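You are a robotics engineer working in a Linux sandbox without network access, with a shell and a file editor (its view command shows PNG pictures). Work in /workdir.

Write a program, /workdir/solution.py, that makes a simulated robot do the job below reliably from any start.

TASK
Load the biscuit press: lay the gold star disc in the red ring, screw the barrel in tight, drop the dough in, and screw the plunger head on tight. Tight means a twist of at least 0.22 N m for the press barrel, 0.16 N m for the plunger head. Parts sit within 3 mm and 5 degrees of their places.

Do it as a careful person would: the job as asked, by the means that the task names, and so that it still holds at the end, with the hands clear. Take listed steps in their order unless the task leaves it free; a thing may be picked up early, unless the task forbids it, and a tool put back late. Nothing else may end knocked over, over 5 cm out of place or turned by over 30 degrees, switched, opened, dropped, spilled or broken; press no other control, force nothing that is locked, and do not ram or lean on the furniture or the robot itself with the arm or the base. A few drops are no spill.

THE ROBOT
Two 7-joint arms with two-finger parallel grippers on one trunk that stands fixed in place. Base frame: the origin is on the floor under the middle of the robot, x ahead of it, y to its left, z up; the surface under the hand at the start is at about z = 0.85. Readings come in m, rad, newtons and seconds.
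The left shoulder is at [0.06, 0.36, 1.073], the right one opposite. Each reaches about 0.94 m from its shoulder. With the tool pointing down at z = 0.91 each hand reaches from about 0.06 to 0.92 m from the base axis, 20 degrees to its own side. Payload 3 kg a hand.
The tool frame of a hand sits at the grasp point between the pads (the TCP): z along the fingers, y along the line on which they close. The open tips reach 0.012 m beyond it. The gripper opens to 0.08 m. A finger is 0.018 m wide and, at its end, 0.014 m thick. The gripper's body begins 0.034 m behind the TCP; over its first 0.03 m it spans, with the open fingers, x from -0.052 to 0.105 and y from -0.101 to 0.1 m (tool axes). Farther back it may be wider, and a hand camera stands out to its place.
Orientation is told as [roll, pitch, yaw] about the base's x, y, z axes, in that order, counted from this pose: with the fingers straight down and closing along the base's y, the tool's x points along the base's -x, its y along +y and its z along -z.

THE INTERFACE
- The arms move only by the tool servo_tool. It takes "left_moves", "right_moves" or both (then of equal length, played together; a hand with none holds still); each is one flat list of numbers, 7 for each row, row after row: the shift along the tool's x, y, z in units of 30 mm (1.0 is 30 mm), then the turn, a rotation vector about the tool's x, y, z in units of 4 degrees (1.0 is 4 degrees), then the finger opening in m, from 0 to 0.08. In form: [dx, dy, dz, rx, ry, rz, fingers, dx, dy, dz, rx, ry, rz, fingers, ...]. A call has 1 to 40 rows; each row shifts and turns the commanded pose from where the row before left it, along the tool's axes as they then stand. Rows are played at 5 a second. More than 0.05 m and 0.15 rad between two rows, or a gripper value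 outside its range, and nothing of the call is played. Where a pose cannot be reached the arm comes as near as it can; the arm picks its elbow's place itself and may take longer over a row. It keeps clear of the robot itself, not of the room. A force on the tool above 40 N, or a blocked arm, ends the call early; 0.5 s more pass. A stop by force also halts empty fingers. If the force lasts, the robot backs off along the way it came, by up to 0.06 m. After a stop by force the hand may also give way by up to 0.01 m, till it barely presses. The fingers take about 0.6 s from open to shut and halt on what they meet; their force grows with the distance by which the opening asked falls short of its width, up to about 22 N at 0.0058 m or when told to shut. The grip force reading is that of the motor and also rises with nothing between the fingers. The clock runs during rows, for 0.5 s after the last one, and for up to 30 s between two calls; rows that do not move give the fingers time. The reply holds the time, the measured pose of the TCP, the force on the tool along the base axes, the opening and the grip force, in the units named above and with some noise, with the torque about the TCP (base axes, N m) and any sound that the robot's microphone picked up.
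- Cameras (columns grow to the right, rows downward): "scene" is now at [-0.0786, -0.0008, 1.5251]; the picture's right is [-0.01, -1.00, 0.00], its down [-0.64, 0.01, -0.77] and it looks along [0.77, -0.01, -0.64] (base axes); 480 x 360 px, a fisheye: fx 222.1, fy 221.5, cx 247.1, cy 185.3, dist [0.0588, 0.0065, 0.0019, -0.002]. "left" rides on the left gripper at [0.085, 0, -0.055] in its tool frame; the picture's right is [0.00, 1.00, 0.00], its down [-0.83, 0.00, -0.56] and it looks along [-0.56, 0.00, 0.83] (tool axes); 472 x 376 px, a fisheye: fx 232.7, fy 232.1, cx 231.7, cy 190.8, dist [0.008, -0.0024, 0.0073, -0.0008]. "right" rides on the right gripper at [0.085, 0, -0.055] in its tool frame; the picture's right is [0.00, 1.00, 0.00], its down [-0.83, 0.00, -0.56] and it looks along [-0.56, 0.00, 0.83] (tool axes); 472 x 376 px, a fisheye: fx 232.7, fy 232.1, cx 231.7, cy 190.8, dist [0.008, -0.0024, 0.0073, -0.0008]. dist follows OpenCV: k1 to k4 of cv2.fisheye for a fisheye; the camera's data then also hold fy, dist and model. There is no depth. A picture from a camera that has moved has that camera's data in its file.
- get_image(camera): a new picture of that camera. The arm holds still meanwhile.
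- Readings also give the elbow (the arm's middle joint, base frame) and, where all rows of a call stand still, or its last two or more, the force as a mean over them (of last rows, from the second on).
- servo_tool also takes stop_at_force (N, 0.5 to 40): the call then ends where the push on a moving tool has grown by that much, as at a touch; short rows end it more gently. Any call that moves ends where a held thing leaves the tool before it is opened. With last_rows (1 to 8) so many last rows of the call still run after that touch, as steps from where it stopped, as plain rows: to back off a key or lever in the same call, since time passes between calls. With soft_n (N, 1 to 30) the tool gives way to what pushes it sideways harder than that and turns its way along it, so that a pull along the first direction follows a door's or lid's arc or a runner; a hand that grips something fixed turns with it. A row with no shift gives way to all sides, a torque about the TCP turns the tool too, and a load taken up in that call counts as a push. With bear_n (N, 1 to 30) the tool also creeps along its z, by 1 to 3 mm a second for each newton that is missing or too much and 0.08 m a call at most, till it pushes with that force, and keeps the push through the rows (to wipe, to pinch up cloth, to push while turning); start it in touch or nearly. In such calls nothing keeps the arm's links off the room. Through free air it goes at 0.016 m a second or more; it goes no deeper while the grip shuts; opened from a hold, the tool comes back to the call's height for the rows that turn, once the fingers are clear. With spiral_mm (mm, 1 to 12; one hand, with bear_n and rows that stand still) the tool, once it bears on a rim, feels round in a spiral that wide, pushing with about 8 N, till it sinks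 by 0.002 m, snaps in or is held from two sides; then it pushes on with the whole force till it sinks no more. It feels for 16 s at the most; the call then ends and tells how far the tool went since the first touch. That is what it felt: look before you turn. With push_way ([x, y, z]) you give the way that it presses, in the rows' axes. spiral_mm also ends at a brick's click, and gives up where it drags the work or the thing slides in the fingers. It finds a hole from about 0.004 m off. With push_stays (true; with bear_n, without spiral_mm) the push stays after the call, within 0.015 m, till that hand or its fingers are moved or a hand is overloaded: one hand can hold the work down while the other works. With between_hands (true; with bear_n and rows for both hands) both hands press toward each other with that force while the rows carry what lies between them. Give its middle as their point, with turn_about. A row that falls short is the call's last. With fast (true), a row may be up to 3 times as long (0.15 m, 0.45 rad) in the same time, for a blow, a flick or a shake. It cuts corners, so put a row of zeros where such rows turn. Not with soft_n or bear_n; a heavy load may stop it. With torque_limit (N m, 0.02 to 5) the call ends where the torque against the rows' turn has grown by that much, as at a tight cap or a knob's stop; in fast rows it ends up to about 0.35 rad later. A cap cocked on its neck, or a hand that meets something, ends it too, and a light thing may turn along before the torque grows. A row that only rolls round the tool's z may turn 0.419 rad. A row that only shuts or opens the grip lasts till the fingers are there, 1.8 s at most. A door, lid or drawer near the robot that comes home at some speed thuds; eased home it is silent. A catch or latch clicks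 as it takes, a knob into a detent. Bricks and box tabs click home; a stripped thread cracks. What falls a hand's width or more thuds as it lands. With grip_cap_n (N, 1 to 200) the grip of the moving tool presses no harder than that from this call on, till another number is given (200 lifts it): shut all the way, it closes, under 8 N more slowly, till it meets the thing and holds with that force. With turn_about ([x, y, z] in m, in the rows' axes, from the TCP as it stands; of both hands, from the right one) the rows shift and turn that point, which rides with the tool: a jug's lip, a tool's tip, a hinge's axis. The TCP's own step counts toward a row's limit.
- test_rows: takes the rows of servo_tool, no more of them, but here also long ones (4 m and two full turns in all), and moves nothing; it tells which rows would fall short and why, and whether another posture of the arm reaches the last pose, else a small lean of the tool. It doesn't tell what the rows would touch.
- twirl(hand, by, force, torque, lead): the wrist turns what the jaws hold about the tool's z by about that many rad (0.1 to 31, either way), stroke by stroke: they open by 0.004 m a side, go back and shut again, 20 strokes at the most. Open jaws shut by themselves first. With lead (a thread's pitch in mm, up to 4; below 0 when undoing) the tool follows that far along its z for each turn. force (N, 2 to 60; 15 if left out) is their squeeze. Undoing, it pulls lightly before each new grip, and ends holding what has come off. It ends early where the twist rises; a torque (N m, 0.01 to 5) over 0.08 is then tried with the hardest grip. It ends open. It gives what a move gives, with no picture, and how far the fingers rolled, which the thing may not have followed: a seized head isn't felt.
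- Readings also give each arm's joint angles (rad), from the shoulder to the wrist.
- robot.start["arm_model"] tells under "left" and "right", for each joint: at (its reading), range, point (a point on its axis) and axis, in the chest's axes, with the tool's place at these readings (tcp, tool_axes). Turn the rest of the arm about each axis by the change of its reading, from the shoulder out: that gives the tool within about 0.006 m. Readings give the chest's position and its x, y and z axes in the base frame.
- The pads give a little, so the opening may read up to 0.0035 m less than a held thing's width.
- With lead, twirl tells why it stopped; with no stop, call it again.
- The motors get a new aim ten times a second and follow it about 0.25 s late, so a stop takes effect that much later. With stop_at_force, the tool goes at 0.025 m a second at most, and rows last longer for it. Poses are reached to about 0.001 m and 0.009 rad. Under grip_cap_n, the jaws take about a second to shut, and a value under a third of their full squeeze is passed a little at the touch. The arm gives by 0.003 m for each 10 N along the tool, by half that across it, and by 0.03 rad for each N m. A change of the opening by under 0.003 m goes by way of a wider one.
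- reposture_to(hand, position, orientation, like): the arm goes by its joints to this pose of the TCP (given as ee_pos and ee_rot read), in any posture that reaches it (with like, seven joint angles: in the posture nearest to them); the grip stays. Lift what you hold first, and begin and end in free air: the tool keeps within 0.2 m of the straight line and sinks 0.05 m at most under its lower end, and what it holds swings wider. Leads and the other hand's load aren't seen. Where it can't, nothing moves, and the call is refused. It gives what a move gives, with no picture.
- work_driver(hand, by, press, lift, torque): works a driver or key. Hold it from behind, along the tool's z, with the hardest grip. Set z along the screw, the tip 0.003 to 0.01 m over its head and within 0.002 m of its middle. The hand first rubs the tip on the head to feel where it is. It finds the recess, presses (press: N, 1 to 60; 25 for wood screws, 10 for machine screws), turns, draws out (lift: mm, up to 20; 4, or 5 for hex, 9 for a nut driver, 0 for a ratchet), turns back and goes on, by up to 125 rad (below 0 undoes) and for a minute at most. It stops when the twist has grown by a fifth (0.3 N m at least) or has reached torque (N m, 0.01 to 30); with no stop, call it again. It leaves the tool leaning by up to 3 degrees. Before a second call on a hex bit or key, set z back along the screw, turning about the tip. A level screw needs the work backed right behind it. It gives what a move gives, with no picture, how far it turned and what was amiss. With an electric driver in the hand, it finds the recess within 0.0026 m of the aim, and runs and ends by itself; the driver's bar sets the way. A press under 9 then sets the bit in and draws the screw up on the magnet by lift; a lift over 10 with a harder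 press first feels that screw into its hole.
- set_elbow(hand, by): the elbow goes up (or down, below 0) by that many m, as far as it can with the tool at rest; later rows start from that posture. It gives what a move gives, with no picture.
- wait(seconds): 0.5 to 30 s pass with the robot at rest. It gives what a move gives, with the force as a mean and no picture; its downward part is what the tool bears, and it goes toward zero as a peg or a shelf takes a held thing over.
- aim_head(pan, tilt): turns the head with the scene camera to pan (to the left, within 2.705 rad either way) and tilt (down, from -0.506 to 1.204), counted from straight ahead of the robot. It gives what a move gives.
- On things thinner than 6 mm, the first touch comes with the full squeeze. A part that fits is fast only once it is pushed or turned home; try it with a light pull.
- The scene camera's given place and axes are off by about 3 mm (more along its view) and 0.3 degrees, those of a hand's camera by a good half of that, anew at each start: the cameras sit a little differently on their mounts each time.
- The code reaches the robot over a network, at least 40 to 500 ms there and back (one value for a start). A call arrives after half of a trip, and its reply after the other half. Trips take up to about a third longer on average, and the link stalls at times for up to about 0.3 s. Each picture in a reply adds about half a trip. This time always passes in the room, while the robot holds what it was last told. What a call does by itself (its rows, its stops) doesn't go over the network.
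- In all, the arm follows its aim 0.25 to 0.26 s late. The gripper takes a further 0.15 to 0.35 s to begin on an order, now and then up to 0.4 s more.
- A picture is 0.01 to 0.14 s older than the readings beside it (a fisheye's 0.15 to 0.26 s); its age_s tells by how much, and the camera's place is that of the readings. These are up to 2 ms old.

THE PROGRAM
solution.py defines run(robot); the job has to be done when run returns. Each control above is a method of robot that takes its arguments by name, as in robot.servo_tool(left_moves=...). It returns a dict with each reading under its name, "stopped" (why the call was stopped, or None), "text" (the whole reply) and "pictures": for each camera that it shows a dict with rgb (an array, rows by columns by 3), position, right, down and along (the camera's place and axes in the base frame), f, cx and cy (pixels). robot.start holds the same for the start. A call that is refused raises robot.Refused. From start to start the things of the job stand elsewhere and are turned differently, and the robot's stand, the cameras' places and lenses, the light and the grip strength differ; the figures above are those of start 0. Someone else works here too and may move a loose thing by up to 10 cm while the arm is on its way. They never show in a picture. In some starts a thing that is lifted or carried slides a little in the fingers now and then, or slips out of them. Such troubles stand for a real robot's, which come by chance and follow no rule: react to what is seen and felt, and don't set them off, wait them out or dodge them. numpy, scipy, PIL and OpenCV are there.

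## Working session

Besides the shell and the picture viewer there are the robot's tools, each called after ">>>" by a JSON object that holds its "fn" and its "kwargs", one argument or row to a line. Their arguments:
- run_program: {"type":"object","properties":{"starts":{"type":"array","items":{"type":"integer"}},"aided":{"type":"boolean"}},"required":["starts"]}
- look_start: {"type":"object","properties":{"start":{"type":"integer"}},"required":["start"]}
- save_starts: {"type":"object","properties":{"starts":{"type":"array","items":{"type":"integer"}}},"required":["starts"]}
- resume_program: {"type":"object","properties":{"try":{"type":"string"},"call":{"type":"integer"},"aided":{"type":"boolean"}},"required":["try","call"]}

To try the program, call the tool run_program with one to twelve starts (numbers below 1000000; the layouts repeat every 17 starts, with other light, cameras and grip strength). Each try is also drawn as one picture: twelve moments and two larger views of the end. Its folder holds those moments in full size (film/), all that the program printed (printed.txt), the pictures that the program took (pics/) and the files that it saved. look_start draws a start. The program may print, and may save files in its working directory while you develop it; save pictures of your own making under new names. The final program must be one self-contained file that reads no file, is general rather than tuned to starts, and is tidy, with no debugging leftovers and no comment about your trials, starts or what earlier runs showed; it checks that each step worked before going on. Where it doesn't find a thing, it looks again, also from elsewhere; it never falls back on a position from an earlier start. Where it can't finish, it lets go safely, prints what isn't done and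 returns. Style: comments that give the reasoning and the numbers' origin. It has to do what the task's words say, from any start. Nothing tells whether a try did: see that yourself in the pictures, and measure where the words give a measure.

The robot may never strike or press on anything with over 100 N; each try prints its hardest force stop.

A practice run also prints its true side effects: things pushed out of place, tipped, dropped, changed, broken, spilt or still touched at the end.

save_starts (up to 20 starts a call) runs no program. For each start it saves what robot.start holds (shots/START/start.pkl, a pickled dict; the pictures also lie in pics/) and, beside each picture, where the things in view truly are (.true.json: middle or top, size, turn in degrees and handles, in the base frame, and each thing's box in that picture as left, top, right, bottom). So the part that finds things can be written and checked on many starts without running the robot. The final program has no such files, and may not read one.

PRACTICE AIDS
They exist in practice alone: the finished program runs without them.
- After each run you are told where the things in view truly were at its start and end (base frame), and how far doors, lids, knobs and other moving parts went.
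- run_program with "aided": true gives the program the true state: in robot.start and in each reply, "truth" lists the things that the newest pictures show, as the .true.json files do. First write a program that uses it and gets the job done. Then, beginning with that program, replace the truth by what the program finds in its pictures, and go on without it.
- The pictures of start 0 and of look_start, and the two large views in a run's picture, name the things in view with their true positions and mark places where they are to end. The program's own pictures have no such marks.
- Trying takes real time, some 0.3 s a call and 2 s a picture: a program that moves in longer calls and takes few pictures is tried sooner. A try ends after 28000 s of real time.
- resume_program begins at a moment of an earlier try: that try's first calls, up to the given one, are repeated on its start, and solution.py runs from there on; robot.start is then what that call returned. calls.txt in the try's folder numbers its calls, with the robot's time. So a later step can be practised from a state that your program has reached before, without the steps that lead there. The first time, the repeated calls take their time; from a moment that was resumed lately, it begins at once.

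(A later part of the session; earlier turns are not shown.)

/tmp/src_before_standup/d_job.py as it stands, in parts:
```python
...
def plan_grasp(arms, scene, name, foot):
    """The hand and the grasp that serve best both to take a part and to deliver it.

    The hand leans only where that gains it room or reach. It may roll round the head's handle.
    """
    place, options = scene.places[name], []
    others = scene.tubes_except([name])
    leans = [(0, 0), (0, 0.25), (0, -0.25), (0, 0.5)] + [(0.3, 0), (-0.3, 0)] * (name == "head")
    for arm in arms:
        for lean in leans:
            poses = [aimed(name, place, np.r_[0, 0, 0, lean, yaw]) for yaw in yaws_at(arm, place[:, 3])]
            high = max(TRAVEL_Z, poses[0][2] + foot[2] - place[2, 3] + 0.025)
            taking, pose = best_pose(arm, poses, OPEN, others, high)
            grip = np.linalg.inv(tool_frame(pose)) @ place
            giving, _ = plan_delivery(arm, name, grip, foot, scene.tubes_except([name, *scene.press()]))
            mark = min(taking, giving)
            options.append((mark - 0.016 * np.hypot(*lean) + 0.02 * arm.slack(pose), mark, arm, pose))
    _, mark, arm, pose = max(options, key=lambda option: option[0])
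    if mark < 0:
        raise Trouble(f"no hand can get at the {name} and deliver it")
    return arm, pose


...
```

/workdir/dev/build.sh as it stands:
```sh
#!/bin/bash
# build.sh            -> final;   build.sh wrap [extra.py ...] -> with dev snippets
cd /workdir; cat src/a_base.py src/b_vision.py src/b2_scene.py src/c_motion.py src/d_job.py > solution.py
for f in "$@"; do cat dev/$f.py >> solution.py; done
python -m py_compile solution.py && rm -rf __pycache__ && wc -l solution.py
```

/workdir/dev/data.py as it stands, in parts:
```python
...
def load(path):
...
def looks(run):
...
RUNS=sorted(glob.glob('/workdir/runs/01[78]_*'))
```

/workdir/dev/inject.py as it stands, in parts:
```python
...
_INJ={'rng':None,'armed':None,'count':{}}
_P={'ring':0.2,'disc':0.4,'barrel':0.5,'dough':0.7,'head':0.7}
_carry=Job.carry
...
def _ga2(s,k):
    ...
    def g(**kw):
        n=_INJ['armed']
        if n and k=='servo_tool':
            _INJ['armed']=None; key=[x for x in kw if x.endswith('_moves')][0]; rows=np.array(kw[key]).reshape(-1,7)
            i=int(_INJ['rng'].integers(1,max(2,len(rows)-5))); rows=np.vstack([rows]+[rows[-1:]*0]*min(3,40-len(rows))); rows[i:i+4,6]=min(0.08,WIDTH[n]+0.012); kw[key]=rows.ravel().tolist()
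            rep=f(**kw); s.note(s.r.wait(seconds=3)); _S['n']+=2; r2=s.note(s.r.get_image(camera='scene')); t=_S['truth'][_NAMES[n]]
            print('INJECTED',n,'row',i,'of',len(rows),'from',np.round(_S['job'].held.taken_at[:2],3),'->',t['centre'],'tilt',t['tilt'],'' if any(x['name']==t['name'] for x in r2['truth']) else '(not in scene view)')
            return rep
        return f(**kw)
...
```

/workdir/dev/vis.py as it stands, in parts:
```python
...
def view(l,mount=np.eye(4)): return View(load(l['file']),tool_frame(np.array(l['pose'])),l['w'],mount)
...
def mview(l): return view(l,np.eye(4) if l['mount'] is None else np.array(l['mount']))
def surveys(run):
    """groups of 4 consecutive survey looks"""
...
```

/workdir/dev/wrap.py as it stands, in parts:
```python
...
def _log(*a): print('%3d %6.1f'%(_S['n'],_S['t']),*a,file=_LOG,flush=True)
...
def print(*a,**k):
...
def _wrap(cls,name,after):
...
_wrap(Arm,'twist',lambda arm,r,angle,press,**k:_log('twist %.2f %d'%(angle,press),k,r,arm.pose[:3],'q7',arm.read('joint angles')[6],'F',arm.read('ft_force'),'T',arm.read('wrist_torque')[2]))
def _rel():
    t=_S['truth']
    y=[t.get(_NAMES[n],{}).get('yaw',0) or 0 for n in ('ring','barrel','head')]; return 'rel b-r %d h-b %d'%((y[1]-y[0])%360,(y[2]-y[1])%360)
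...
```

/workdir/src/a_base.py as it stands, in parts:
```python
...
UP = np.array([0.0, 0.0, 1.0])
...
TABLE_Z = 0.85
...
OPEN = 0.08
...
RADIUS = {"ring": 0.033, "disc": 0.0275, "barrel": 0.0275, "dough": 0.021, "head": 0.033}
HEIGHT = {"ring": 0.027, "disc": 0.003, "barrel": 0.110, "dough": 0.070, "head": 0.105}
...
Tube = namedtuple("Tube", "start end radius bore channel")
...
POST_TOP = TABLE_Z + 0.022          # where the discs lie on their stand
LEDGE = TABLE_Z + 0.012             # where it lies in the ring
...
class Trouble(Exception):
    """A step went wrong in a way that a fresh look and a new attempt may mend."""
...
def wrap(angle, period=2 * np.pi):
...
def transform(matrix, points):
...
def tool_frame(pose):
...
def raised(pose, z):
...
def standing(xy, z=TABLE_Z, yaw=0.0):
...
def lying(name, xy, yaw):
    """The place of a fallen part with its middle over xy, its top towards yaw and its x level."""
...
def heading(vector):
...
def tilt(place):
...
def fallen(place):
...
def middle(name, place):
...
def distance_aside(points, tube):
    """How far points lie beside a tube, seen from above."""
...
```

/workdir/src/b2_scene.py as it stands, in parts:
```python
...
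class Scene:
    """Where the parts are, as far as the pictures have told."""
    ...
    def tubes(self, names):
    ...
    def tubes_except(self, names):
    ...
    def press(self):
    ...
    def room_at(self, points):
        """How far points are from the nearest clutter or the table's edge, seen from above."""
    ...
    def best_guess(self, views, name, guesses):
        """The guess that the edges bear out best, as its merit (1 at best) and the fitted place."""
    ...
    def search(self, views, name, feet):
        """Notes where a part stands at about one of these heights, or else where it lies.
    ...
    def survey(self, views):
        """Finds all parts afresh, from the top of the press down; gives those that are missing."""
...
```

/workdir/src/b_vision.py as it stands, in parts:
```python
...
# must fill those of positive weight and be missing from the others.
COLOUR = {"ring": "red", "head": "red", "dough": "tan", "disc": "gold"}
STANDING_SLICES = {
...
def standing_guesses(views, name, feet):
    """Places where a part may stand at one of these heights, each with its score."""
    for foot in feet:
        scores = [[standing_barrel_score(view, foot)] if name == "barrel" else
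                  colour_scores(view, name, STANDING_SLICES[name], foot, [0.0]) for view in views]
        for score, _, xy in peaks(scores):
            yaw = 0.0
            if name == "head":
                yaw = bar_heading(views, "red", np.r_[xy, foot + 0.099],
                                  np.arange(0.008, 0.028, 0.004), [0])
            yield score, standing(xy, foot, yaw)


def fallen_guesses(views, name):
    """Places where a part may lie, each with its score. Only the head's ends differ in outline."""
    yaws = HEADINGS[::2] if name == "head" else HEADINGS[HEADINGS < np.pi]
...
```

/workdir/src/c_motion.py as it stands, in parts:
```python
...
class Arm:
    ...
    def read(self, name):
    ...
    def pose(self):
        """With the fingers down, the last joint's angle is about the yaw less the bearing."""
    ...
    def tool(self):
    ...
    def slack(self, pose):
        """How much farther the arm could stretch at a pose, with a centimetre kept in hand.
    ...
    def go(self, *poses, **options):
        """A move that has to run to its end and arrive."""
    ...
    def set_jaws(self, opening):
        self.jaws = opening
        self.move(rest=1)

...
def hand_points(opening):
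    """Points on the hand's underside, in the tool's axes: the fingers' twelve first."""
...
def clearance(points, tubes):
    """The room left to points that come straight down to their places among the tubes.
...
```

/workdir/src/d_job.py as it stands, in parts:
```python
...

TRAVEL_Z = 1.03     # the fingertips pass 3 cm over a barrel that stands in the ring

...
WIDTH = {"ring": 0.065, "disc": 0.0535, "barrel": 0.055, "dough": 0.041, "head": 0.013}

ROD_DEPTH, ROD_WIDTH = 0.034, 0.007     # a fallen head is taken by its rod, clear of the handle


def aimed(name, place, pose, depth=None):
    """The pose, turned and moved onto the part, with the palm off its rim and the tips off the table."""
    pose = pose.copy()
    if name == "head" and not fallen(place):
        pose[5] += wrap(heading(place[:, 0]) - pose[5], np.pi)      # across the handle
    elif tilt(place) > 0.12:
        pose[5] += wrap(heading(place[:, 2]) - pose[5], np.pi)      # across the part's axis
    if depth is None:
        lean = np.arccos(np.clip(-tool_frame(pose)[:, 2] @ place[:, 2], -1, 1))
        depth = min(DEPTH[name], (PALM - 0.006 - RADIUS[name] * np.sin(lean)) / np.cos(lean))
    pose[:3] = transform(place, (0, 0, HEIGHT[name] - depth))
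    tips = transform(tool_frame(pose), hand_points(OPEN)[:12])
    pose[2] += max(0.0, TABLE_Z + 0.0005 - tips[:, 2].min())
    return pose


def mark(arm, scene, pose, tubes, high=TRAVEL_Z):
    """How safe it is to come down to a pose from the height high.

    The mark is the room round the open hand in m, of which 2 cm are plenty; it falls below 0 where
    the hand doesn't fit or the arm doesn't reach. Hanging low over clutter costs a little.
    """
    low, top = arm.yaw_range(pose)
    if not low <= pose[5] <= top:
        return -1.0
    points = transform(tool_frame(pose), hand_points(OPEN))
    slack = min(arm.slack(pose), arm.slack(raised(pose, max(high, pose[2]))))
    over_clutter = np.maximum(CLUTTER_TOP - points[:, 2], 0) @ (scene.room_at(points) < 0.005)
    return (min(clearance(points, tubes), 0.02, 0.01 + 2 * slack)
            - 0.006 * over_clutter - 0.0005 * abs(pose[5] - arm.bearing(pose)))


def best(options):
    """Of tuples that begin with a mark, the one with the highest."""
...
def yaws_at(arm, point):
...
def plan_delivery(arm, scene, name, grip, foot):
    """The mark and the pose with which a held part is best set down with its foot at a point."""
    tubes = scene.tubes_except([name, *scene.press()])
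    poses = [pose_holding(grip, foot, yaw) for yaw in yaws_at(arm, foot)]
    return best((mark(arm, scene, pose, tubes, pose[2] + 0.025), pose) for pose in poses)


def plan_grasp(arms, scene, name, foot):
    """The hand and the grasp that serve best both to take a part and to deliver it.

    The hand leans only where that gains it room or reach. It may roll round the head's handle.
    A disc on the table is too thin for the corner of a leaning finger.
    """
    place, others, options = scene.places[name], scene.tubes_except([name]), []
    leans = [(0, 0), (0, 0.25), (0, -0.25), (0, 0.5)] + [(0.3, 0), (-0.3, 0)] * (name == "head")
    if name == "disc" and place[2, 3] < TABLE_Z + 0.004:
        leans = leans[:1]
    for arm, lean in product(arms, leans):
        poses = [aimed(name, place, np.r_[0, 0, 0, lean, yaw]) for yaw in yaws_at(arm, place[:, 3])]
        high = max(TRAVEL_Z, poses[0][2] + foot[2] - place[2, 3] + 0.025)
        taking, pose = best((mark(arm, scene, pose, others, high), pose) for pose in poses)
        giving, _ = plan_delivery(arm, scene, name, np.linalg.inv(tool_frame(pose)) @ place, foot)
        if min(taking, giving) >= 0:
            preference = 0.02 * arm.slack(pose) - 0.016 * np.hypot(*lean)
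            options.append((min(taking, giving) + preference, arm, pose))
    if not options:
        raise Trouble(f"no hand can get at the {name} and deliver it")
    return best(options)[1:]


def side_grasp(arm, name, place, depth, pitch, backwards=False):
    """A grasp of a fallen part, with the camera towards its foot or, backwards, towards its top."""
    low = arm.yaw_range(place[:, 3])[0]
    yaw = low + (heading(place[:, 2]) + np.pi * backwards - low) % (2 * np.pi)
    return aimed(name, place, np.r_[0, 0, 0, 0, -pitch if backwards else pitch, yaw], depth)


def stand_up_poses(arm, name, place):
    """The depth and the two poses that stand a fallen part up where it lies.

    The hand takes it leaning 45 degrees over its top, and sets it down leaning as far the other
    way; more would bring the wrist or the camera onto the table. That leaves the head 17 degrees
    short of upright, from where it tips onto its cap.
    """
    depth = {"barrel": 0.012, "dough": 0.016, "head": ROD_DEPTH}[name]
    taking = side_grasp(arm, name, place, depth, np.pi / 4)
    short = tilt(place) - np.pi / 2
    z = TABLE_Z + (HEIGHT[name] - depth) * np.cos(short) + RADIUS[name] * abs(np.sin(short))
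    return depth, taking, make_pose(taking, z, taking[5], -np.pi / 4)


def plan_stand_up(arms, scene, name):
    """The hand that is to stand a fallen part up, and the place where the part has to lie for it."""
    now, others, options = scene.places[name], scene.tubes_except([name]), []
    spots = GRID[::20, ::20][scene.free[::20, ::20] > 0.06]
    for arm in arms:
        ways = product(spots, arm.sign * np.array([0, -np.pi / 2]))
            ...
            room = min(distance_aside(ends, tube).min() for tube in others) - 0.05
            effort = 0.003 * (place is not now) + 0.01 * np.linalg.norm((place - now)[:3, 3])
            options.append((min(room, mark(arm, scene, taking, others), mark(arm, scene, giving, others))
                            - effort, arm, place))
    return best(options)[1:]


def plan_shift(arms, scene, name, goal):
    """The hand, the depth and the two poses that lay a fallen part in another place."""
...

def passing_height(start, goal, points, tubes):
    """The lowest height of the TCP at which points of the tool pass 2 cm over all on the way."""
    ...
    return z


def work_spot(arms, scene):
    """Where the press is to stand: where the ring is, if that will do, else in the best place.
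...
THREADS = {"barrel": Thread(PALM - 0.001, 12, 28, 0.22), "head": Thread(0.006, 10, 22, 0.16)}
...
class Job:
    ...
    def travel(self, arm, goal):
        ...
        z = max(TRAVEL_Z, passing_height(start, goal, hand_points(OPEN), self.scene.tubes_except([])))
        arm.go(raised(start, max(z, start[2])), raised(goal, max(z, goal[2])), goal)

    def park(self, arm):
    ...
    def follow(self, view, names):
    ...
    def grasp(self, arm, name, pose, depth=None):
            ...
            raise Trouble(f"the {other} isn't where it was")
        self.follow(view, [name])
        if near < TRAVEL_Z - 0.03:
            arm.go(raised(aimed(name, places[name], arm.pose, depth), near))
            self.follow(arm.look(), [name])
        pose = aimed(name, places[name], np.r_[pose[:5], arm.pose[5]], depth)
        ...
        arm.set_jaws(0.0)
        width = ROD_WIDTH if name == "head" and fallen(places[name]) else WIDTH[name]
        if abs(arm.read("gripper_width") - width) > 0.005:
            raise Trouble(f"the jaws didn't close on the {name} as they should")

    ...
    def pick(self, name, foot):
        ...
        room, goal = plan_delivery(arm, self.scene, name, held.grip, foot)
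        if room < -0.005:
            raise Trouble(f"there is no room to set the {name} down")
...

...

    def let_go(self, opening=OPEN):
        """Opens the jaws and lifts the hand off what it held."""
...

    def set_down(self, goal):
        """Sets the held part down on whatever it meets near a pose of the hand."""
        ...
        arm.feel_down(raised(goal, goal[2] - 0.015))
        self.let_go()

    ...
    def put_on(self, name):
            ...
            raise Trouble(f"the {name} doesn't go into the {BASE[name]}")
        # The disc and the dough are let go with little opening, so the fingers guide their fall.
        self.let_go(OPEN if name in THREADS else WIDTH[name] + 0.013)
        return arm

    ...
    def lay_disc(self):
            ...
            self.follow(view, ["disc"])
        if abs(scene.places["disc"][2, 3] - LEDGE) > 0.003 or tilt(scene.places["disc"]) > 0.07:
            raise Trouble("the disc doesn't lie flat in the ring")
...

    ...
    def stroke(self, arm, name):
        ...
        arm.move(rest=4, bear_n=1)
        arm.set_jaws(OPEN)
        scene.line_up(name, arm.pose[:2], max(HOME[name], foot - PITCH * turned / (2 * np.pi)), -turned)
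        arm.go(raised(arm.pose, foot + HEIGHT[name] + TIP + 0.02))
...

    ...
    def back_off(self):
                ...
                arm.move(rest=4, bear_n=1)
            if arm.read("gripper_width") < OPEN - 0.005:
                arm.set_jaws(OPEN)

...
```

View /tmp/m.png

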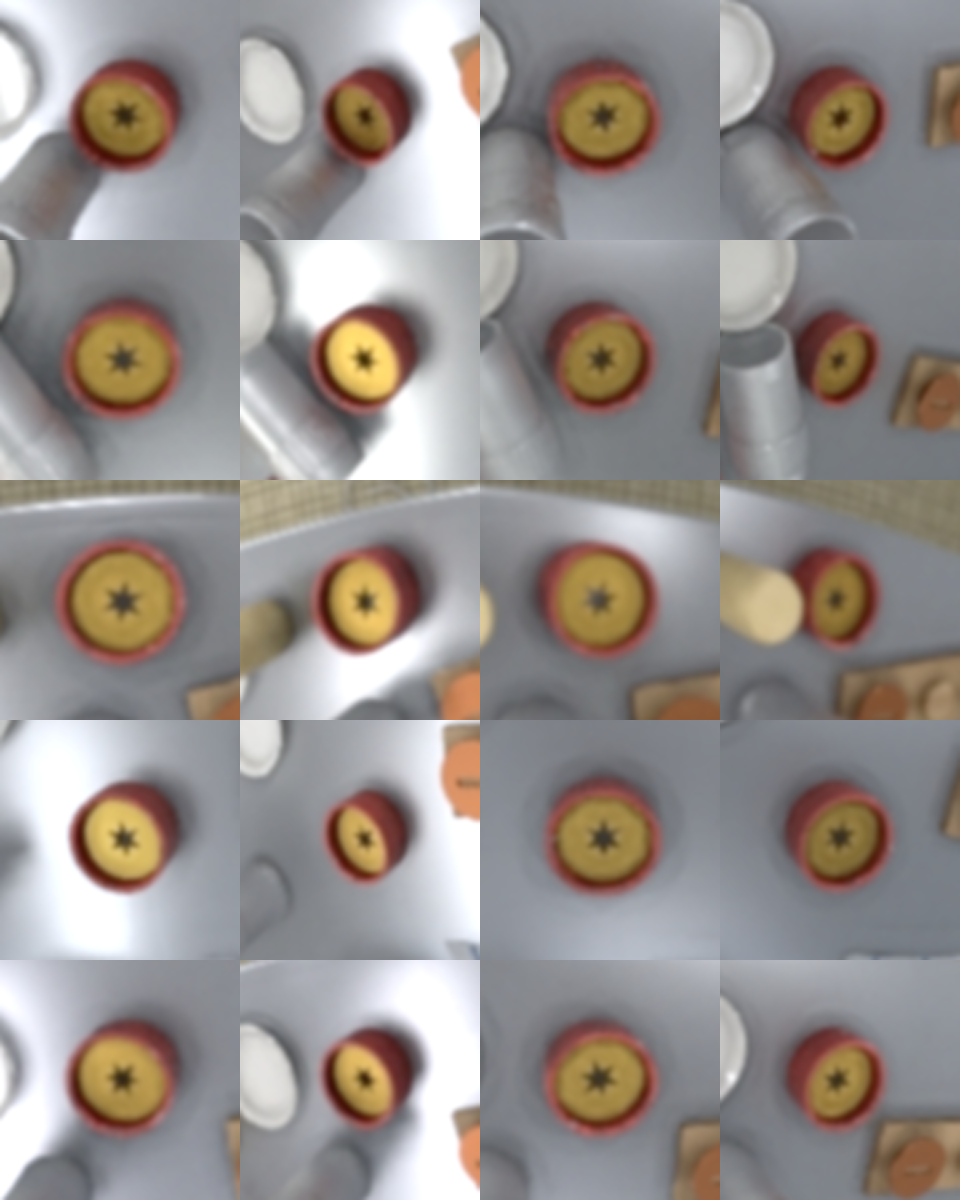

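```bash
cd /workdir; python - <<'E'
s=open('src/b_vision.py').read()
s=s.replace('''COLOUR = {"ring": "red", "head": "red", "dough": "tan", "disc": "gold"}''','''COLOUR = {"ring": "red to gold", "head": "red", "dough": "tan", "disc": "gold"}''')
s=s.replace('''           "tan": ''','''           "red to gold": ((0.70, 0.45), (0.55, 0.65)),      # the ring, with the disc in it or not
           "tan": ''')
open('src/b_vision.py','w').write(s)
E
cd dev; cat > t_tmp.py <<'E'
from vis import *
def test(G,tag):
    V=[view(l) for l in G]; xy=np.array(G[3]['T']['ring']['centre'][:2]); out=[]
    sc=Scene()
    for s,p in standing_guesses(V,'ring',[TABLE_Z]):
        m,q=sc.best_guess(V,'ring',[(s,p)]); out.append('%s%.2f/%.2f'%('*' if np.linalg.norm(p[:2,3]-xy)<.01 else '',s,m))
    print(tag,out,flush=True)
for run,k in (('026_start36',2),('026_start36',3),('026_start34',2),('026_start38',4),('026_start39',2),('026_start40',3)): test(surveys(run)[k],run)
for r in RUNS: test(looks(r)[:4],r[-8:])
E
python t_tmp.py
```

```text
026_start36 ['*0.71/0.66', '0.62/0.34', '0.61/0.21']
026_start36 ['*0.68/0.66', '0.62/0.23', '0.61/0.31']
026_start34 ['*0.76/0.66', '0.66/0.36', '0.60/0.19']
026_start38 ['*0.78/0.66', '0.62/0.18', '0.61/0.31']
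026_start39 ['*0.76/0.69', '0.69/0.40', '0.61/0.17']
026_start40 ['*0.74/0.67', '0.60/0.21']
7_start3 ['0.66/0.39', '*0.63/0.57', '0.60/0.23']
7_start4 ['*0.62/0.47', '0.61/0.20']
7_start5 ['*0.68/0.59', '0.67/0.38']
7_start6 ['*0.65/0.59', '0.62/0.34', '0.61/0.22']
7_start7 ['*0.64/0.63', '0.62/0.35']
7_start8 ['0.69/0.35', '*0.65/0.57', '0.61/0.19']
_start10 ['0.70/0.37', '*0.69/0.66']
_start11 ['*0.67/0.49', '0.61/0.32']
_start12 ['*0.74/0.67', '0.62/0.34', '0.60/0.22']
_start13 ['*0.67/0.60', '0.66/0.35']
_start14 ['0.65/0.25', '*0.63/0.45', '0.60/0.17']
_start15 ['*0.70/0.65', '0.65/0.34']
_start16 ['*0.65/0.52', '0.61/0.31']
_start19 ['*0.65/0.61', '0.61/0.21']
8_start2 ['*0.67/0.63', '0.61/0.20']
8_start9 ['*0.66/0.55', '0.64/0.30']
```

```bash
cd /workdir; python - <<'E'
s=open('src/b_vision.py').read()
s=s.replace('''"ring": "red to gold", "head"''','''"ring": "red", "head"''')
s=s.replace('''           "red to gold": ((0.70, 0.45), (0.55, 0.65)),      # the ring, with the disc in it or not
''','')
s=s.replace('''            yield score, standing(xy, foot, yaw)
''','''            yield score, standing(xy, foot, yaw)
    if name == "ring":      # With the disc in it, it shows more gold than red.
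        for score, place in standing_guesses(views, "disc", [LEDGE]):
            yield score, standing(place[:2, 3])
''')
open('src/b_vision.py','w').write(s)
E
cd dev; cat > t_tmp.py <<'E'
from vis import *
def test(G,tag):
    V=[view(l) for l in G]; xy=np.array(G[3]['T']['ring']['centre'][:2]); out=[]
    sc=Scene()
    for s,p in standing_guesses(V,'ring',[TABLE_Z]):
        m,q=sc.best_guess(V,'ring',[(s,p)]); out.append('%s%.2f/%.2f'%('*' if np.linalg.norm(p[:2,3]-xy)<.01 else '',s,m))
    sc.search(V,'ring',[TABLE_Z]); sc.search(V,'disc',[POST_TOP,LEDGE,TABLE_Z]); d=sc.places.get('disc')
    print(tag,out,None if d is None else (1000*(middle('disc',d)-G[3]['T']['disc']['centre']),np.degrees(tilt(d)).round(1)),flush=True)
for run,k in (('026_start36',2),('026_start36',3),('026_start34',2),('026_start34',3),('026_start38',4),('026_start38',5),('026_start39',2),('026_start39',3),('026_start40',3),('026_start40',4),('026_start35',2),('026_start37',2)): test(surveys(run)[k],run)
for r in RUNS[:8]: test(looks(r)[:4],r[-8:])
E
python t_tmp.py
```

```text
026_start36 ['0.61/0.34', '*0.86/0.80'] (array([-2.63,  0.46,  1.5 ]), np.float64(1.2))
026_start36 ['*0.73/0.71'] (array([-2.34,  0.19,  1.28]), np.float64(0.7))
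026_start34 ['0.69/0.37', '*0.96/0.84'] (array([-0.24,  0.33,  0.22]), np.float64(1.6))
026_start34 ['*0.93/0.83'] (array([ 0.28,  0.35, -0.02]), np.float64(2.8))
026_start38 ['0.64/0.32', '*0.98/0.84'] (array([ 1.34, -0.95, -2.55]), np.float64(4.6))
026_start38 ['0.60/0.25', '*0.86/0.78'] (array([ 1.48, -0.62, -1.53]), np.float64(2.9))
026_start39 ['0.75/0.44', '*0.95/0.87'] (array([-0.03, -2.04, -0.34]), np.float64(2.1))
026_start39 ['*0.82/0.79'] (array([-0.49, -2.81, -0.43]), np.float64(2.1))
026_start40 ['*0.95/0.85'] (array([ 0.95, -3.01, -2.07]), np.float64(0.6))
026_start40 ['*0.88/0.81'] (array([-0.13, -2.69, -1.09]), np.float64(1.2))
026_start35 ['*0.88/0.77', '0.62/0.33', '0.86/0.18'] (array([-4.05, -0.53,  1.16]), np.float64(15.4))
026_start37 ['*0.82/0.73', '0.81/0.45', '0.80/0.20'] (array([-0.79, -1.8 ,  0.3 ]), np.float64(3.4))
7_start3 ['*0.79/0.72', '0.77/0.46', '0.95/0.23'] (array([ 0.67,  0.3 , -2.75]), np.float64(2.0))
7_start4 ['*0.77/0.59', '0.63/0.32', '0.95/0.23'] (array([ 1.49, -2.6 , -1.76]), np.float64(1.2))
7_start5 ['*0.84/0.73', '0.73/0.41', '0.96/0.23'] (array([ 0.91, -1.18, -3.61]), np.float64(0.3))
7_start6 ['*0.81/0.73', '0.63/0.35', '0.93/0.19'] (array([-1.85, -0.36,  3.01]), np.float64(2.2))
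7_start7 ['*0.79/0.77', '0.64/0.36', '0.96/0.21'] (array([-0.07, -4.14,  0.46]), np.float64(1.6))
7_start8 ['*0.79/0.69', '0.78/0.40', '0.93/0.22'] (array([-0.27,  0.17,  0.67]), np.float64(0.4))
_start10 ['*0.85/0.81', '0.82/0.44', '0.96/0.22'] (array([-0.93, -1.33,  0.35]), np.float64(1.2))
_start11 ['*0.83/0.60', '0.61/0.32', '0.94/0.19'] (array([ 1.1 , -2.02, -1.2 ]), np.float64(0.9))
```

```bash
cd /workdir/dev; cat > t_tmp.py <<'E'
from vis import *
out={}
for run,k0,k in (('026_start35',0,2),('026_start37',0,2),('026_start41',0,-1)):
    S=surveys(run); sc=Scene(); sc.survey([view(l) for l in S[k0]]); 
    if '41' in run: sc.inside={'disc','dough'}
    G=S[k]; V=[mview(l) for l in G]; print(sc.survey(V),{n:(p[:3,3],np.degrees(tilt(p)).round()) for n,p in sc.places.items()})
    out[run]=(sc.places,[tuple(t) for t in sc.stand],sc.free,sc.inside)
pickle.dump(out,open('/tmp/sc.pkl','wb'))
E
python t_tmp.py; cat >> vis.py <<'E'
def unpack(t):
    sc=Scene(); sc.places=dict(t[0]); sc.stand=[Tube(*x) for x in t[1]]; sc.free=t[2]; sc.inside=set(t[3]) if len(t)>3 else set(); return sc
E
cat > t_tmp.py <<'E'
from vis import *
D=pickle.load(open('/tmp/sc.pkl','rb'))
for run in ('026_start35','026_start37'):
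    sc=unpack(D[run]); pl=sc.places['disc']; foot=np.r_[sc.places['ring'][:2,3],.8845]
    for arm in ARMS:
        poses=[aimed('disc',pl,np.r_[0,0,0,0,0,y]) for y in yaws_at(arm,pl[:,3])]
        m=[mark(arm,sc,p,sc.tubes_except(['disc'])) for p in poses]; i=np.argmax(m)
        print(run,arm.side,'%.4f'%m[i],poses[i],[ '%.3f'%clearance(transform(tool_frame(poses[i]),hand_points(OPEN)),[t]) for t in sc.tubes_except(['disc'])],plan_delivery(arm,sc,'disc',np.linalg.inv(tool_frame(poses[i]))@pl,foot))
sc=unpack(D['026_start41']); arm,place=plan_stand_up(ARMS,sc,'head'); now=sc.places['head']; print(arm.side,place[:3,3],now[:3,3],np.degrees(heading(now[:,2])))
for arm in ARMS:
  for b in (False,True):
    for p in (now,place):
        q=side_grasp(arm,'head',p,ROD_DEPTH,tilt(p)-np.pi/2,b); print(arm.side,b,q,'%.3f'%mark(arm,sc,q,sc.tubes_except(['head'])),'slack %.3f %.3f'%(arm.slack(q),arm.slack(raised(q,1.03))),'clutter',(sc.room_at(transform(tool_frame(q),hand_points(OPEN)))<.005).sum())
E
python t_tmp.py
```

```text
[] {'head': (array([ 0.73, -0.21,  0.85]), np.float64(0.0)), 'barrel': (array([0.62, 0.04, 0.85]), np.float64(0.0)), 'ring': (array([0.59, 0.14, 0.85]), np.float64(0.0)), 'disc': (array([0.69, 0.2 , 0.86]), np.float64(16.0)), 'dough': (array([ 0.56, -0.04,  0.85]), np.float64(0.0))}
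[] {'head': (array([0.59, 0.14, 0.85]), np.float64(0.0)), 'barrel': (array([ 0.72, -0.06,  0.85]), np.float64(0.0)), 'ring': (array([0.65, 0.04, 0.85]), np.float64(0.0)), 'disc': (array([0.67, 0.1 , 0.85]), np.float64(2.0)), 'dough': (array([ 0.74, -0.14,  0.85]), np.float64(0.0))}
[] {'head': (array([ 0.8 , -0.14,  0.89]), np.float64(107.0)), 'barrel': (array([ 0.65, -0.09,  0.86]), np.float64(0.0)), 'ring': (array([ 0.65, -0.09,  0.85]), np.float64(0.0))}
026_start35 left -0.0104 [0.69 0.2  0.87 0.   0.   0.2 ] ['0.105', '0.105', '0.105', '0.057', '0.055', '0.050', '0.105', '-0.003', '0.014', '-0.007'] (np.float64(0.01883425185836948), array([ 0.59,  0.14,  0.89, -0.  ,  0.27,  1.02]))
026_start35 right -0.1315 [0.69 0.2  0.87 0.   0.   0.2 ] ['0.105', '0.105', '0.105', '0.057', '0.055', '0.050', '0.105', '-0.003', '0.014', '-0.007'] (np.float64(0.01928269268195035), array([ 0.59,  0.14,  0.89, -0.  ,  0.27,  1.05]))
026_start37 left -0.0026 [ 0.67  0.1   0.86  0.    0.   -1.96] ['-0.000', '0.018', '0.001', '0.067', '0.066', '0.032', '0.093', '0.031', '0.073', '0.013'] (np.float64(0.019609122685136444), array([ 0.65,  0.04,  0.9 ,  0.04,  0.01, -0.31]))
026_start37 right -0.0027 [0.67 0.1  0.86 0.   0.   0.59] ['0.007', '0.009', '-0.001', '0.026', '0.025', '0.009', '0.093', '0.043', '0.073', '0.037'] (np.float64(0.01959099014265117), array([ 0.65,  0.04,  0.9 , -0.03, -0.03,  1.41]))
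right [ 0.79 -0.25  0.89] [ 0.8  -0.14  0.89] -71.37158034001283
left False [ 0.83 -0.21  0.86  0.    0.3  -1.25] -0.453 slack -0.214 -0.231 clutter 6
left False [ 0.78 -0.18  0.87  0.    0.3   1.79] -1.000 slack -0.060 -0.072 clutter 4
left True [ 0.83 -0.21  0.86  0.   -0.3   1.9 ] -1.000 slack -0.214 -0.231 clutter 6
left True [ 0.78 -0.18  0.87  0.   -0.3  -1.35] -0.133 slack -0.060 -0.072 clutter 4
right False [ 0.83 -0.21  0.86  0.    0.3  -1.25] -0.022 slack 0.003 -0.016 clutter 6
right False [ 0.78 -0.18  0.87  0.    0.3   1.79] 0.019 slack 0.053 0.034 clutter 4
right True [ 0.83 -0.21  0.86  0.   -0.3   1.9 ] -0.022 slack 0.003 -0.016 clutter 6
right True [ 0.78 -0.18  0.87  0.   -0.3  -1.35] 0.019 slack 0.053 0.034 clutter 4
```

```bash
cd /workdir; python - <<'E'
s=open('src/d_job.py').read()
def rep(a,b,n=1):
    global s
    assert s.count(a)>=1,a
    s=s.replace(a,b)
rep('''ROD_DEPTH, ROD_WIDTH = 0.034, 0.007     # a fallen head is taken by its rod, clear of the handle

''','''ROD_WIDTH = 0.007   # a fallen head is taken by its rod
SPARE = 0.014       # the jaws open this much wider than a part, to fit in between its neighbours


def width_of(name, place):
    return ROD_WIDTH if name == "head" and fallen(place) else WIDTH[name]

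''')
rep("tips = transform(tool_frame(pose), hand_points(OPEN)[:12])","tips = transform(tool_frame(pose), hand_points(width_of(name, place) + SPARE)[:12])")
rep('''def mark(arm, scene, pose, tubes, high=TRAVEL_Z):
    """How safe it is to come down to a pose from the height high.
''','''def mark(arm, scene, name, pose, high=TRAVEL_Z, meeting=()):
    """How safe it is to come down from the height high, to a pose that takes or gives a part.
''')
rep('''    points = transform(tool_frame(pose), hand_points(OPEN))
    slack''','''    points = transform(tool_frame(pose), hand_points(width_of(name, scene.places[name]) + SPARE))
    slack''')
rep('''    return (min(clearance(points, tubes), 0.02''','''    return (min(clearance(points, scene.tubes_except([name, *meeting])), 0.02''')
rep('''    tubes = scene.tubes_except([name, *scene.press()])
''','')
rep("mark(arm, scene, pose, tubes, pose[2] + 0.025)","mark(arm, scene, name, pose, pose[2] + 0.025, scene.press())")
rep("place, others, options = scene.places[name], scene.tubes_except([name]), []","place, options = scene.places[name], []")
rep("mark(arm, scene, pose, others, high)","mark(arm, scene, name, pose, high)")
rep("if min(taking, giving) >= 0:","if min(taking, giving) >= LEAST_MARK:")
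rep('''def side_grasp(arm, name, place, depth, pitch, backwards=False):''','''def side_grasp(arm, name, place, depth, roll, pitch, backwards=False):''')
rep("np.r_[0, 0, 0, 0, -pitch if backwards else pitch, yaw]","np.r_[0, 0, 0, roll, -pitch if backwards else pitch, yaw]")
rep('''"head": ROD_DEPTH}[name]
    taking = side_grasp(arm, name, place, depth, np.pi / 4)''','''"head": 0.034}[name]
    taking = side_grasp(arm, name, place, depth, 0, np.pi / 4)''')
rep('''            options.append((min(room, mark(arm, scene, taking, others), mark(arm, scene, giving, others))
                            - effort, arm, place))''','''            marks = [mark(arm, scene, name, pose) for pose in (taking, giving)]
            options.append((min(room, *marks) - effort, arm, place))''')
a=s.index("    now, others, options = scene.places[name], scene.tubes_except([name]), []\n    depths")
b=s.index("def passing_height")
s=s[:a]+'''    now, options = scene.places[name], []
    depths = [0.05] if name == "head" else HEIGHT[name] * np.array([0.5, 0.35, 0.65, 0.2, 0.8])
    leans = [(0, 0), (0.25, 0), (-0.25, 0), (0.45, 0), (-0.45, 0), (0, 0.3), (0, -0.3), (0, 0.6), (0, -0.6)]
    for arm, depth, (roll, pitch), backwards in product(arms, depths, leans, (False, True)):
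        poses = [side_grasp(arm, name, place, depth, roll, tilt(place) - np.pi / 2 + pitch, backwards)
                 for place in (now, goal)]
        marks = [mark(arm, scene, name, pose) for pose in poses]
        options.append((min(marks) - 0.005 * np.hypot(roll, pitch), arm, depth, *poses))
    if best(options)[0] < LEAST_MARK:
        raise Trouble(f"no hand can get at the fallen {name}")
    return best(options)[1:]


'''+s[b:]
rep('''TRAVEL_Z = 1.03 ''','''LEAST_MARK = -0.005     # the hand's outline is generous, and every descent feels its way
TRAVEL_Z = 1.03 ''')
rep("if room < -0.005:","if room < LEAST_MARK:")
# travel opens at the top
rep('''        arm.go(raised(start, max(z, start[2])), raised(goal, max(z, goal[2])), goal)
''','''        if start[2] < z - 0.005:
            arm.go(raised(start, z), rest=0)
        arm.jaws = OPEN
        arm.go(raised(goal, max(z, goal[2])), goal)
''')
rep('''        self.follow(view, [name])
        if near <''','''        self.follow(view, [name])
        width = width_of(name, places[name])
        arm.set_jaws(width + SPARE)
        if near <''')
rep('''        width = ROD_WIDTH if name == "head" and fallen(places[name]) else WIDTH[name]
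''','')
a=s.index("    def let_go"); b=s.index("    def set_down")
s=s[:a]+'''    def let_go(self):
        """Opens the jaws a little, so that they guide what has to drop, and draws the hand back."""
        held, arm = self.held, self.held.arm
        self.scene.places[held.name] = held.place()
        self.held = None
        arm.set_jaws(held.width + SPARE)
        arm.go(arm.pose - np.r_[0.05 * arm.tool[:3, 2], 0, 0, 0])

'''+s[b:]
rep('''        # The disc and the dough are let go with little opening, so the fingers guide their fall.
        self.let_go(OPEN if name in THREADS else WIDTH[name] + 0.013)''','''        self.let_go()''')
rep('''        arm.set_jaws(OPEN)
        scene.line_up''','''        arm.set_jaws(WIDTH[name] + SPARE)
        scene.line_up''')
rep('''            if arm.read("gripper_width") < OPEN - 0.005:
                arm.set_jaws(OPEN)''','''            if arm.jaws == 0:
                arm.set_jaws(arm.read("gripper_width") + SPARE)''')
rep('''        if abs(scene.places["disc"][2, 3] - LEDGE) > 0.003 or tilt(scene.places["disc"]) > 0.07:''','''        # It can't jam in the bore. With an edge on the rim, it is 7 mm higher and tilts by 16 degrees.
        if abs(scene.places["disc"][2, 3] - LEDGE) > 0.005 or tilt(scene.places["disc"]) > 0.14:''')
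open('src/d_job.py','w').write(s)
s=open('src/c_motion.py').read()
rep("        self.jaws = opening\n","        self.jaws = min(opening, OPEN)\n")
open('src/c_motion.py','w').write(s)
E
cd dev; python t_tmp.py 2>&1 | tail -3;  (python t_plan.py 0 16 > /tmp/a.txt 2>&1); cut -c1-140 /tmp/a.txt
```

```text
  File "<string>", line 747, in yaw_range
  File "<string>", line 743, in bearing
ValueError: setting an array element with a sequence. The requested array has an inhomogeneous shape after 2 dimensions. The detected shape was (2, 5) + inhomogeneous part.
t3 [] err 3.3 13s 6s None disc l  | barrel r  | dough r  | head l [ 0.   -0.25] ['head 0.80', 'barrel 0.55', 'ring 0.72', 'disc 0.97', 'doug
t4 [] err 3.9 13s 7s [0.54 0.04] ring r [ 0.   -0.25] | disc l  | barrel l  | dough r [ 0.   -0.25] | head r  ['head 0.65', 'barrel 0.62', '
t5 [] err 5.4 11s 3s None disc l  | barrel r  | dough l  | head r  ['head 0.82', 'barrel 0.59', 'ring 0.73', 'disc 0.95', 'dough 0.83']
t6 [] err 3.2 26s 3s None disc l  | barrel r  | dough r  | head r  ['head 0.74', 'barrel 0.46', 'barrel~ 0.20', 'ring 0.73', 'disc 0.97', 'd
t7 [] err 4.1 10s 6s [ 0.64 -0.09] ring r [ 0.   -0.25] | disc l  | barrel l  | dough l [0.  0.5] | head r [ 0.   -0.25] ['head 0.81', 'barr
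t8 [] err 1.3 36s 7s [ 0.5  -0.17] ring r  | disc l  | barrel l  | dough l  | head r  ['head 0.62', 'barrel 0.49', 'barrel~ 0.21', 'ring 0.6
10 [] err 1.7 13s 5s None disc l  | barrel r  | dough l  | head r  ['head 0.77', 'barrel 0.65', 'ring 0.81', 'disc 0.98', 'dough 0.79']
11 [] err 2.9 31s 6s [ 0.54 -0.2 ] ring r  | disc l  | barrel l  | dough l  | head r  ['head 0.61', 'barrel 0.42', 'barrel~ 0.17', 'ring 0.6
12 [] err 1.6 11s 5s None disc l  | barrel r  | dough l  | head r  ['head 0.79', 'barrel 0.60', 'ring 0.85', 'disc 0.99', 'dough 0.78']
13 [] err 4.8 10s 7s [ 0.55 -0.16] ring r  | disc l  | barrel l  | dough r  | head l  ['head 0.77', 'barrel 0.53', 'ring 0.74', 'disc 0.98',
14 [] err 4.0 13s 7s [0.58 0.16] ring r  | disc l  | barrel l  | dough r [ 0.   -0.25] | head r  ['head 0.61', 'barrel 0.51', 'ring 0.66', '
15 [] err 1.9 13s 6s [0.6  0.13] ring r [ 0.   -0.25] | disc l  | barrel l  | dough r  | head r  ['head 0.78', 'barrel 0.67', 'ring 0.80', '
16 [] err 6.5 35s 6s [ 0.59 -0.15] ring l  | disc l  | barrel l  | dough l  | head r [0.3 0. ] ['head 0.66', 'barrel 0.48', 'barrel~ 0.21', 
19 [] err 2.1 13s 5s None disc l  | barrel r  | dough r  | head r [ 0.   -0.25] ['head 0.62', 'barrel 0.53', 'ring 0.78', 'disc 0.93', 'doug
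t2 [] err 2.3 13s 5s None disc l  | barrel r  | dough r  | head r [ 0.   -0.25] ['head 0.63', 'barrel 0.63', 'ring 0.80', 'disc 0.97', 'doug
t9 [] err 3.3 13s 3s None disc l  | barrel r  | dough r  | head r  ['head 0.65', 'barrel 0.74', 'ring 0.69', 'disc 0.91', 'dough 0.67']
```

```bash
cd /workdir/dev; cat > t_cover.py <<'E'
from vis import *
import time
S=[pickle.loads(s) for s in pickle.load(open('scenes.pkl','rb'))]
rng=np.random.default_rng(int(sys.argv[1])); res={}
for k,t in enumerate(S):
    if k%2!=int(sys.argv[1])%2: continue
    for name in sys.argv[2].split(','):
      for rep in range(int(sys.argv[3])):
        sc=unpack(t); spot=work_spot(ARMS,sc)
        if spot is not None: sc.places['ring']=standing(spot)
        xy=sc.places['ring'][:2,3]; o=sc.places[name][:2,3].copy()
        if name!='disc': del sc.places['disc']
        if name in('dough','head'): sc.places['barrel']=standing(xy,.865)
        if name=='head': del sc.places['dough']
        others=sc.tubes_except([name])
        while True:
            c=o+(xy-o)*rng.uniform(0,.8)*(rng.random()<.5)+rng.normal(0,.06 if name!='disc' else .03,2)
            p=lying(name,c,rng.uniform(-np.pi,np.pi)) if name!='disc' else standing(c)
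            pts=transform(p,np.outer(np.linspace(0,HEIGHT[name],5),UP)); r={'head':.028}.get(name,RADIUS[name])
            if sc.room_at(pts).min()>r-.005 and min(distance_aside(pts,tb).min() for tb in others)>r: break
        sc.places[name]=p; t0=time.time()
        try:
            if name=='disc': a,q=plan_grasp(ARMS,sc,name,np.r_[xy,.8845]); r='ok %.3f'%mark(a,sc,name,q)
            else:
                a,pl=plan_stand_up(ARMS,sc,name); _,tk,gv=stand_up_poses(a,name,pl); m=min(mark(a,sc,name,tk),mark(a,sc,name,gv))
                if pl is p: r='here %.3f'%m
                else:
                    a2,d,t1,g1=plan_shift(ARMS,sc,name,pl); r='shift %.3f %.3f lean %s d %.3f by %.2f'%(m,mark(a2,sc,name,t1),t1[3:5],d,np.linalg.norm(g1[:2]-t1[:2]))
        except Trouble: r='FAIL'
        near=min((distance_aside(pts,tb).min(),n) for n in sc.places if n!=name for tb in sc.tubes([n]))
        print(k,name,c,'%4d'%np.degrees(heading(p[:,2])),r,'near %.3f %s'%near,'%.0fs'%(time.time()-t0),flush=True)
E
(python t_cover.py 0 dough,head,barrel,disc 3 > /tmp/a.txt 2>&1 & python t_cover.py 1 dough,head,barrel,disc 3 > /tmp/b.txt 2>&1; wait); cat /tmp/a.txt /tmp/b.txt | sed 's/\[[^]]*\]//' | awk '{print $2,$4}' | sort | uniq -c; grep -h FAIL /tmp/a.txt /tmp/b.txt; head -24 /tmp/a.txt
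```

```text
      4 barrel here
     44 barrel shift
      5 disc FAIL
     43 disc ok
      4 dough here
     44 dough shift
      4 head FAIL
     15 head here
     29 head shift
0 head [ 0.74 -0.  ]   55 FAIL near 0.068 ring 1s
0 head [ 0.75 -0.03]   77 FAIL near 0.075 ring 1s
0 head [0.75 0.01]   55 FAIL near 0.069 ring 1s
4 disc [0.65 0.11]    0 FAIL near 0.040 barrel 0s
4 disc [0.66 0.13]    0 FAIL near 0.029 barrel 0s
6 disc [0.51 0.17]    0 FAIL near 0.042 dough 0s
12 disc [0.57 0.27]    0 FAIL near 0.044 dough 0s
14 head [ 0.74 -0.02] -111 FAIL near 0.053 ring 0s
5 disc [0.52 0.13]    0 FAIL near 0.035 dough 0s
0 dough [ 0.73 -0.04]  112 shift 0.019 0.019 lean [ 0. -0.] d 0.035 by 0.24 near 0.053 ring 2s
0 dough [ 0.66 -0.18]  -14 shift 0.019 0.019 lean [0. 0.] d 0.035 by 0.08 near 0.174 ring 2s
0 dough [0.73 0.  ]  116 shift 0.019 0.018 lean [ 0.  -0.3] d 0.056 by 0.29 near 0.036 ring 2s
0 head [ 0.74 -0.  ]   55 FAIL near 0.068 ring 1s
0 head [ 0.75 -0.03]   77 FAIL near 0.075 ring 1s
0 head [0.75 0.01]   55 FAIL near 0.069 ring 1s
0 barrel [ 0.74 -0.02] -109 shift 0.019 0.018 lean [0. 0.] d 0.038 by 0.28 near 0.054 dough 2s
0 barrel [0.74 0.02]   69 shift 0.019 0.019 lean [ 0.  -0.3] d 0.022 by 0.35 near 0.062 ring 2s
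0 barrel [ 0.73 -0.  ] -105 shift 0.019 0.018 lean [ 0. -0.] d 0.022 by 0.26 near 0.053 ring 2s
0 disc [0.71 0.05]    0 ok 0.014 near 0.035 ring 0s
0 disc [0.63 0.21]    0 ok 0.007 near 0.048 head 0s
0 disc [0.66 0.1 ]    0 ok -0.002 near 0.036 ring 0s
2 dough [0.5  0.16] -122 shift 0.020 0.019 lean [ 0. -0.] d 0.025 by 0.60 near 0.230 ring 2s
2 dough [ 0.51 -0.06] -100 shift 0.020 0.015 lean [-0.45 -0.  ] d 0.035 by 0.39 near 0.083 ring 1s
2 dough [ 0.51 -0.  ]   72 shift 0.020 0.018 lean [-0.45  0.  ] d 0.025 by 0.46 near 0.104 ring 1s
2 head [ 0.53 -0.34]  165 shift 0.015 0.019 lean [ 0.  -0.3] d 0.050 by 0.10 near 0.239 ring 1s
2 head [ 0.59 -0.46] -143 shift 0.015 0.019 lean [ 0.  -0.3] d 0.050 by 0.04 near 0.313 ring 1s
2 head [ 0.54 -0.28]   -8 here 0.015 near 0.171 ring 0s
2 barrel [ 0.6  -0.34] -136 shift 0.020 0.010 lean [ 0.  -0.6] d 0.088 by 0.14 near 0.029 head 1s
2 barrel [ 0.77 -0.3 ]  -49 shift 0.019 0.019 lean [0. 0.] d 0.088 by 0.12 near 0.179 ring 1s
2 barrel [ 0.65 -0.39]  -80 here 0.019 near 0.086 head 1s
2 disc [0.66 0.07]    0 ok 0.019 near 0.121 ring 0s
2 disc [0.68 0.09]    0 ok 0.019 near 0.144 ring 0s
2 disc [0.67 0.03]    0 ok 0.019 near 0.088 ring 0s
```

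```bash
cd /workdir; sed -i 's/effort = 0.003 \* (place is not now)/effort = 0.01 * (place is not now)/' src/d_job.py
python - <<'E'
s=open('dev/inject.py').read()
s=s.replace("_P={'ring':0.2,'disc':0.4,'barrel':0.5,'dough':0.7,'head':0.7}","_P={'ring':0,'disc':0,'barrel':0.25,'dough':1,'head':1}")
s=s.replace("i=int(_INJ['rng'].integers(1,max(2,len(rows)-5)))","i=int(_INJ['rng'].integers(min(5,len(rows)-8),max(2,len(rows)-7)))")
open('dev/inject.py','w').write(s)
s=open('dev/wrap.py').read()
s=s.replace("def _rel():","_wrap(Arm,'untwist',lambda s,r:_log('parked',s.side,s.read('joint angles'),s.pose))\n_wrap(Job,'let_go',lambda s,r:_log('let go'))\ndef _rel():")
open('dev/wrap.py','w').write(s)
E
dev/build.sh wrap inject
```

```text
1541 solution.py
```

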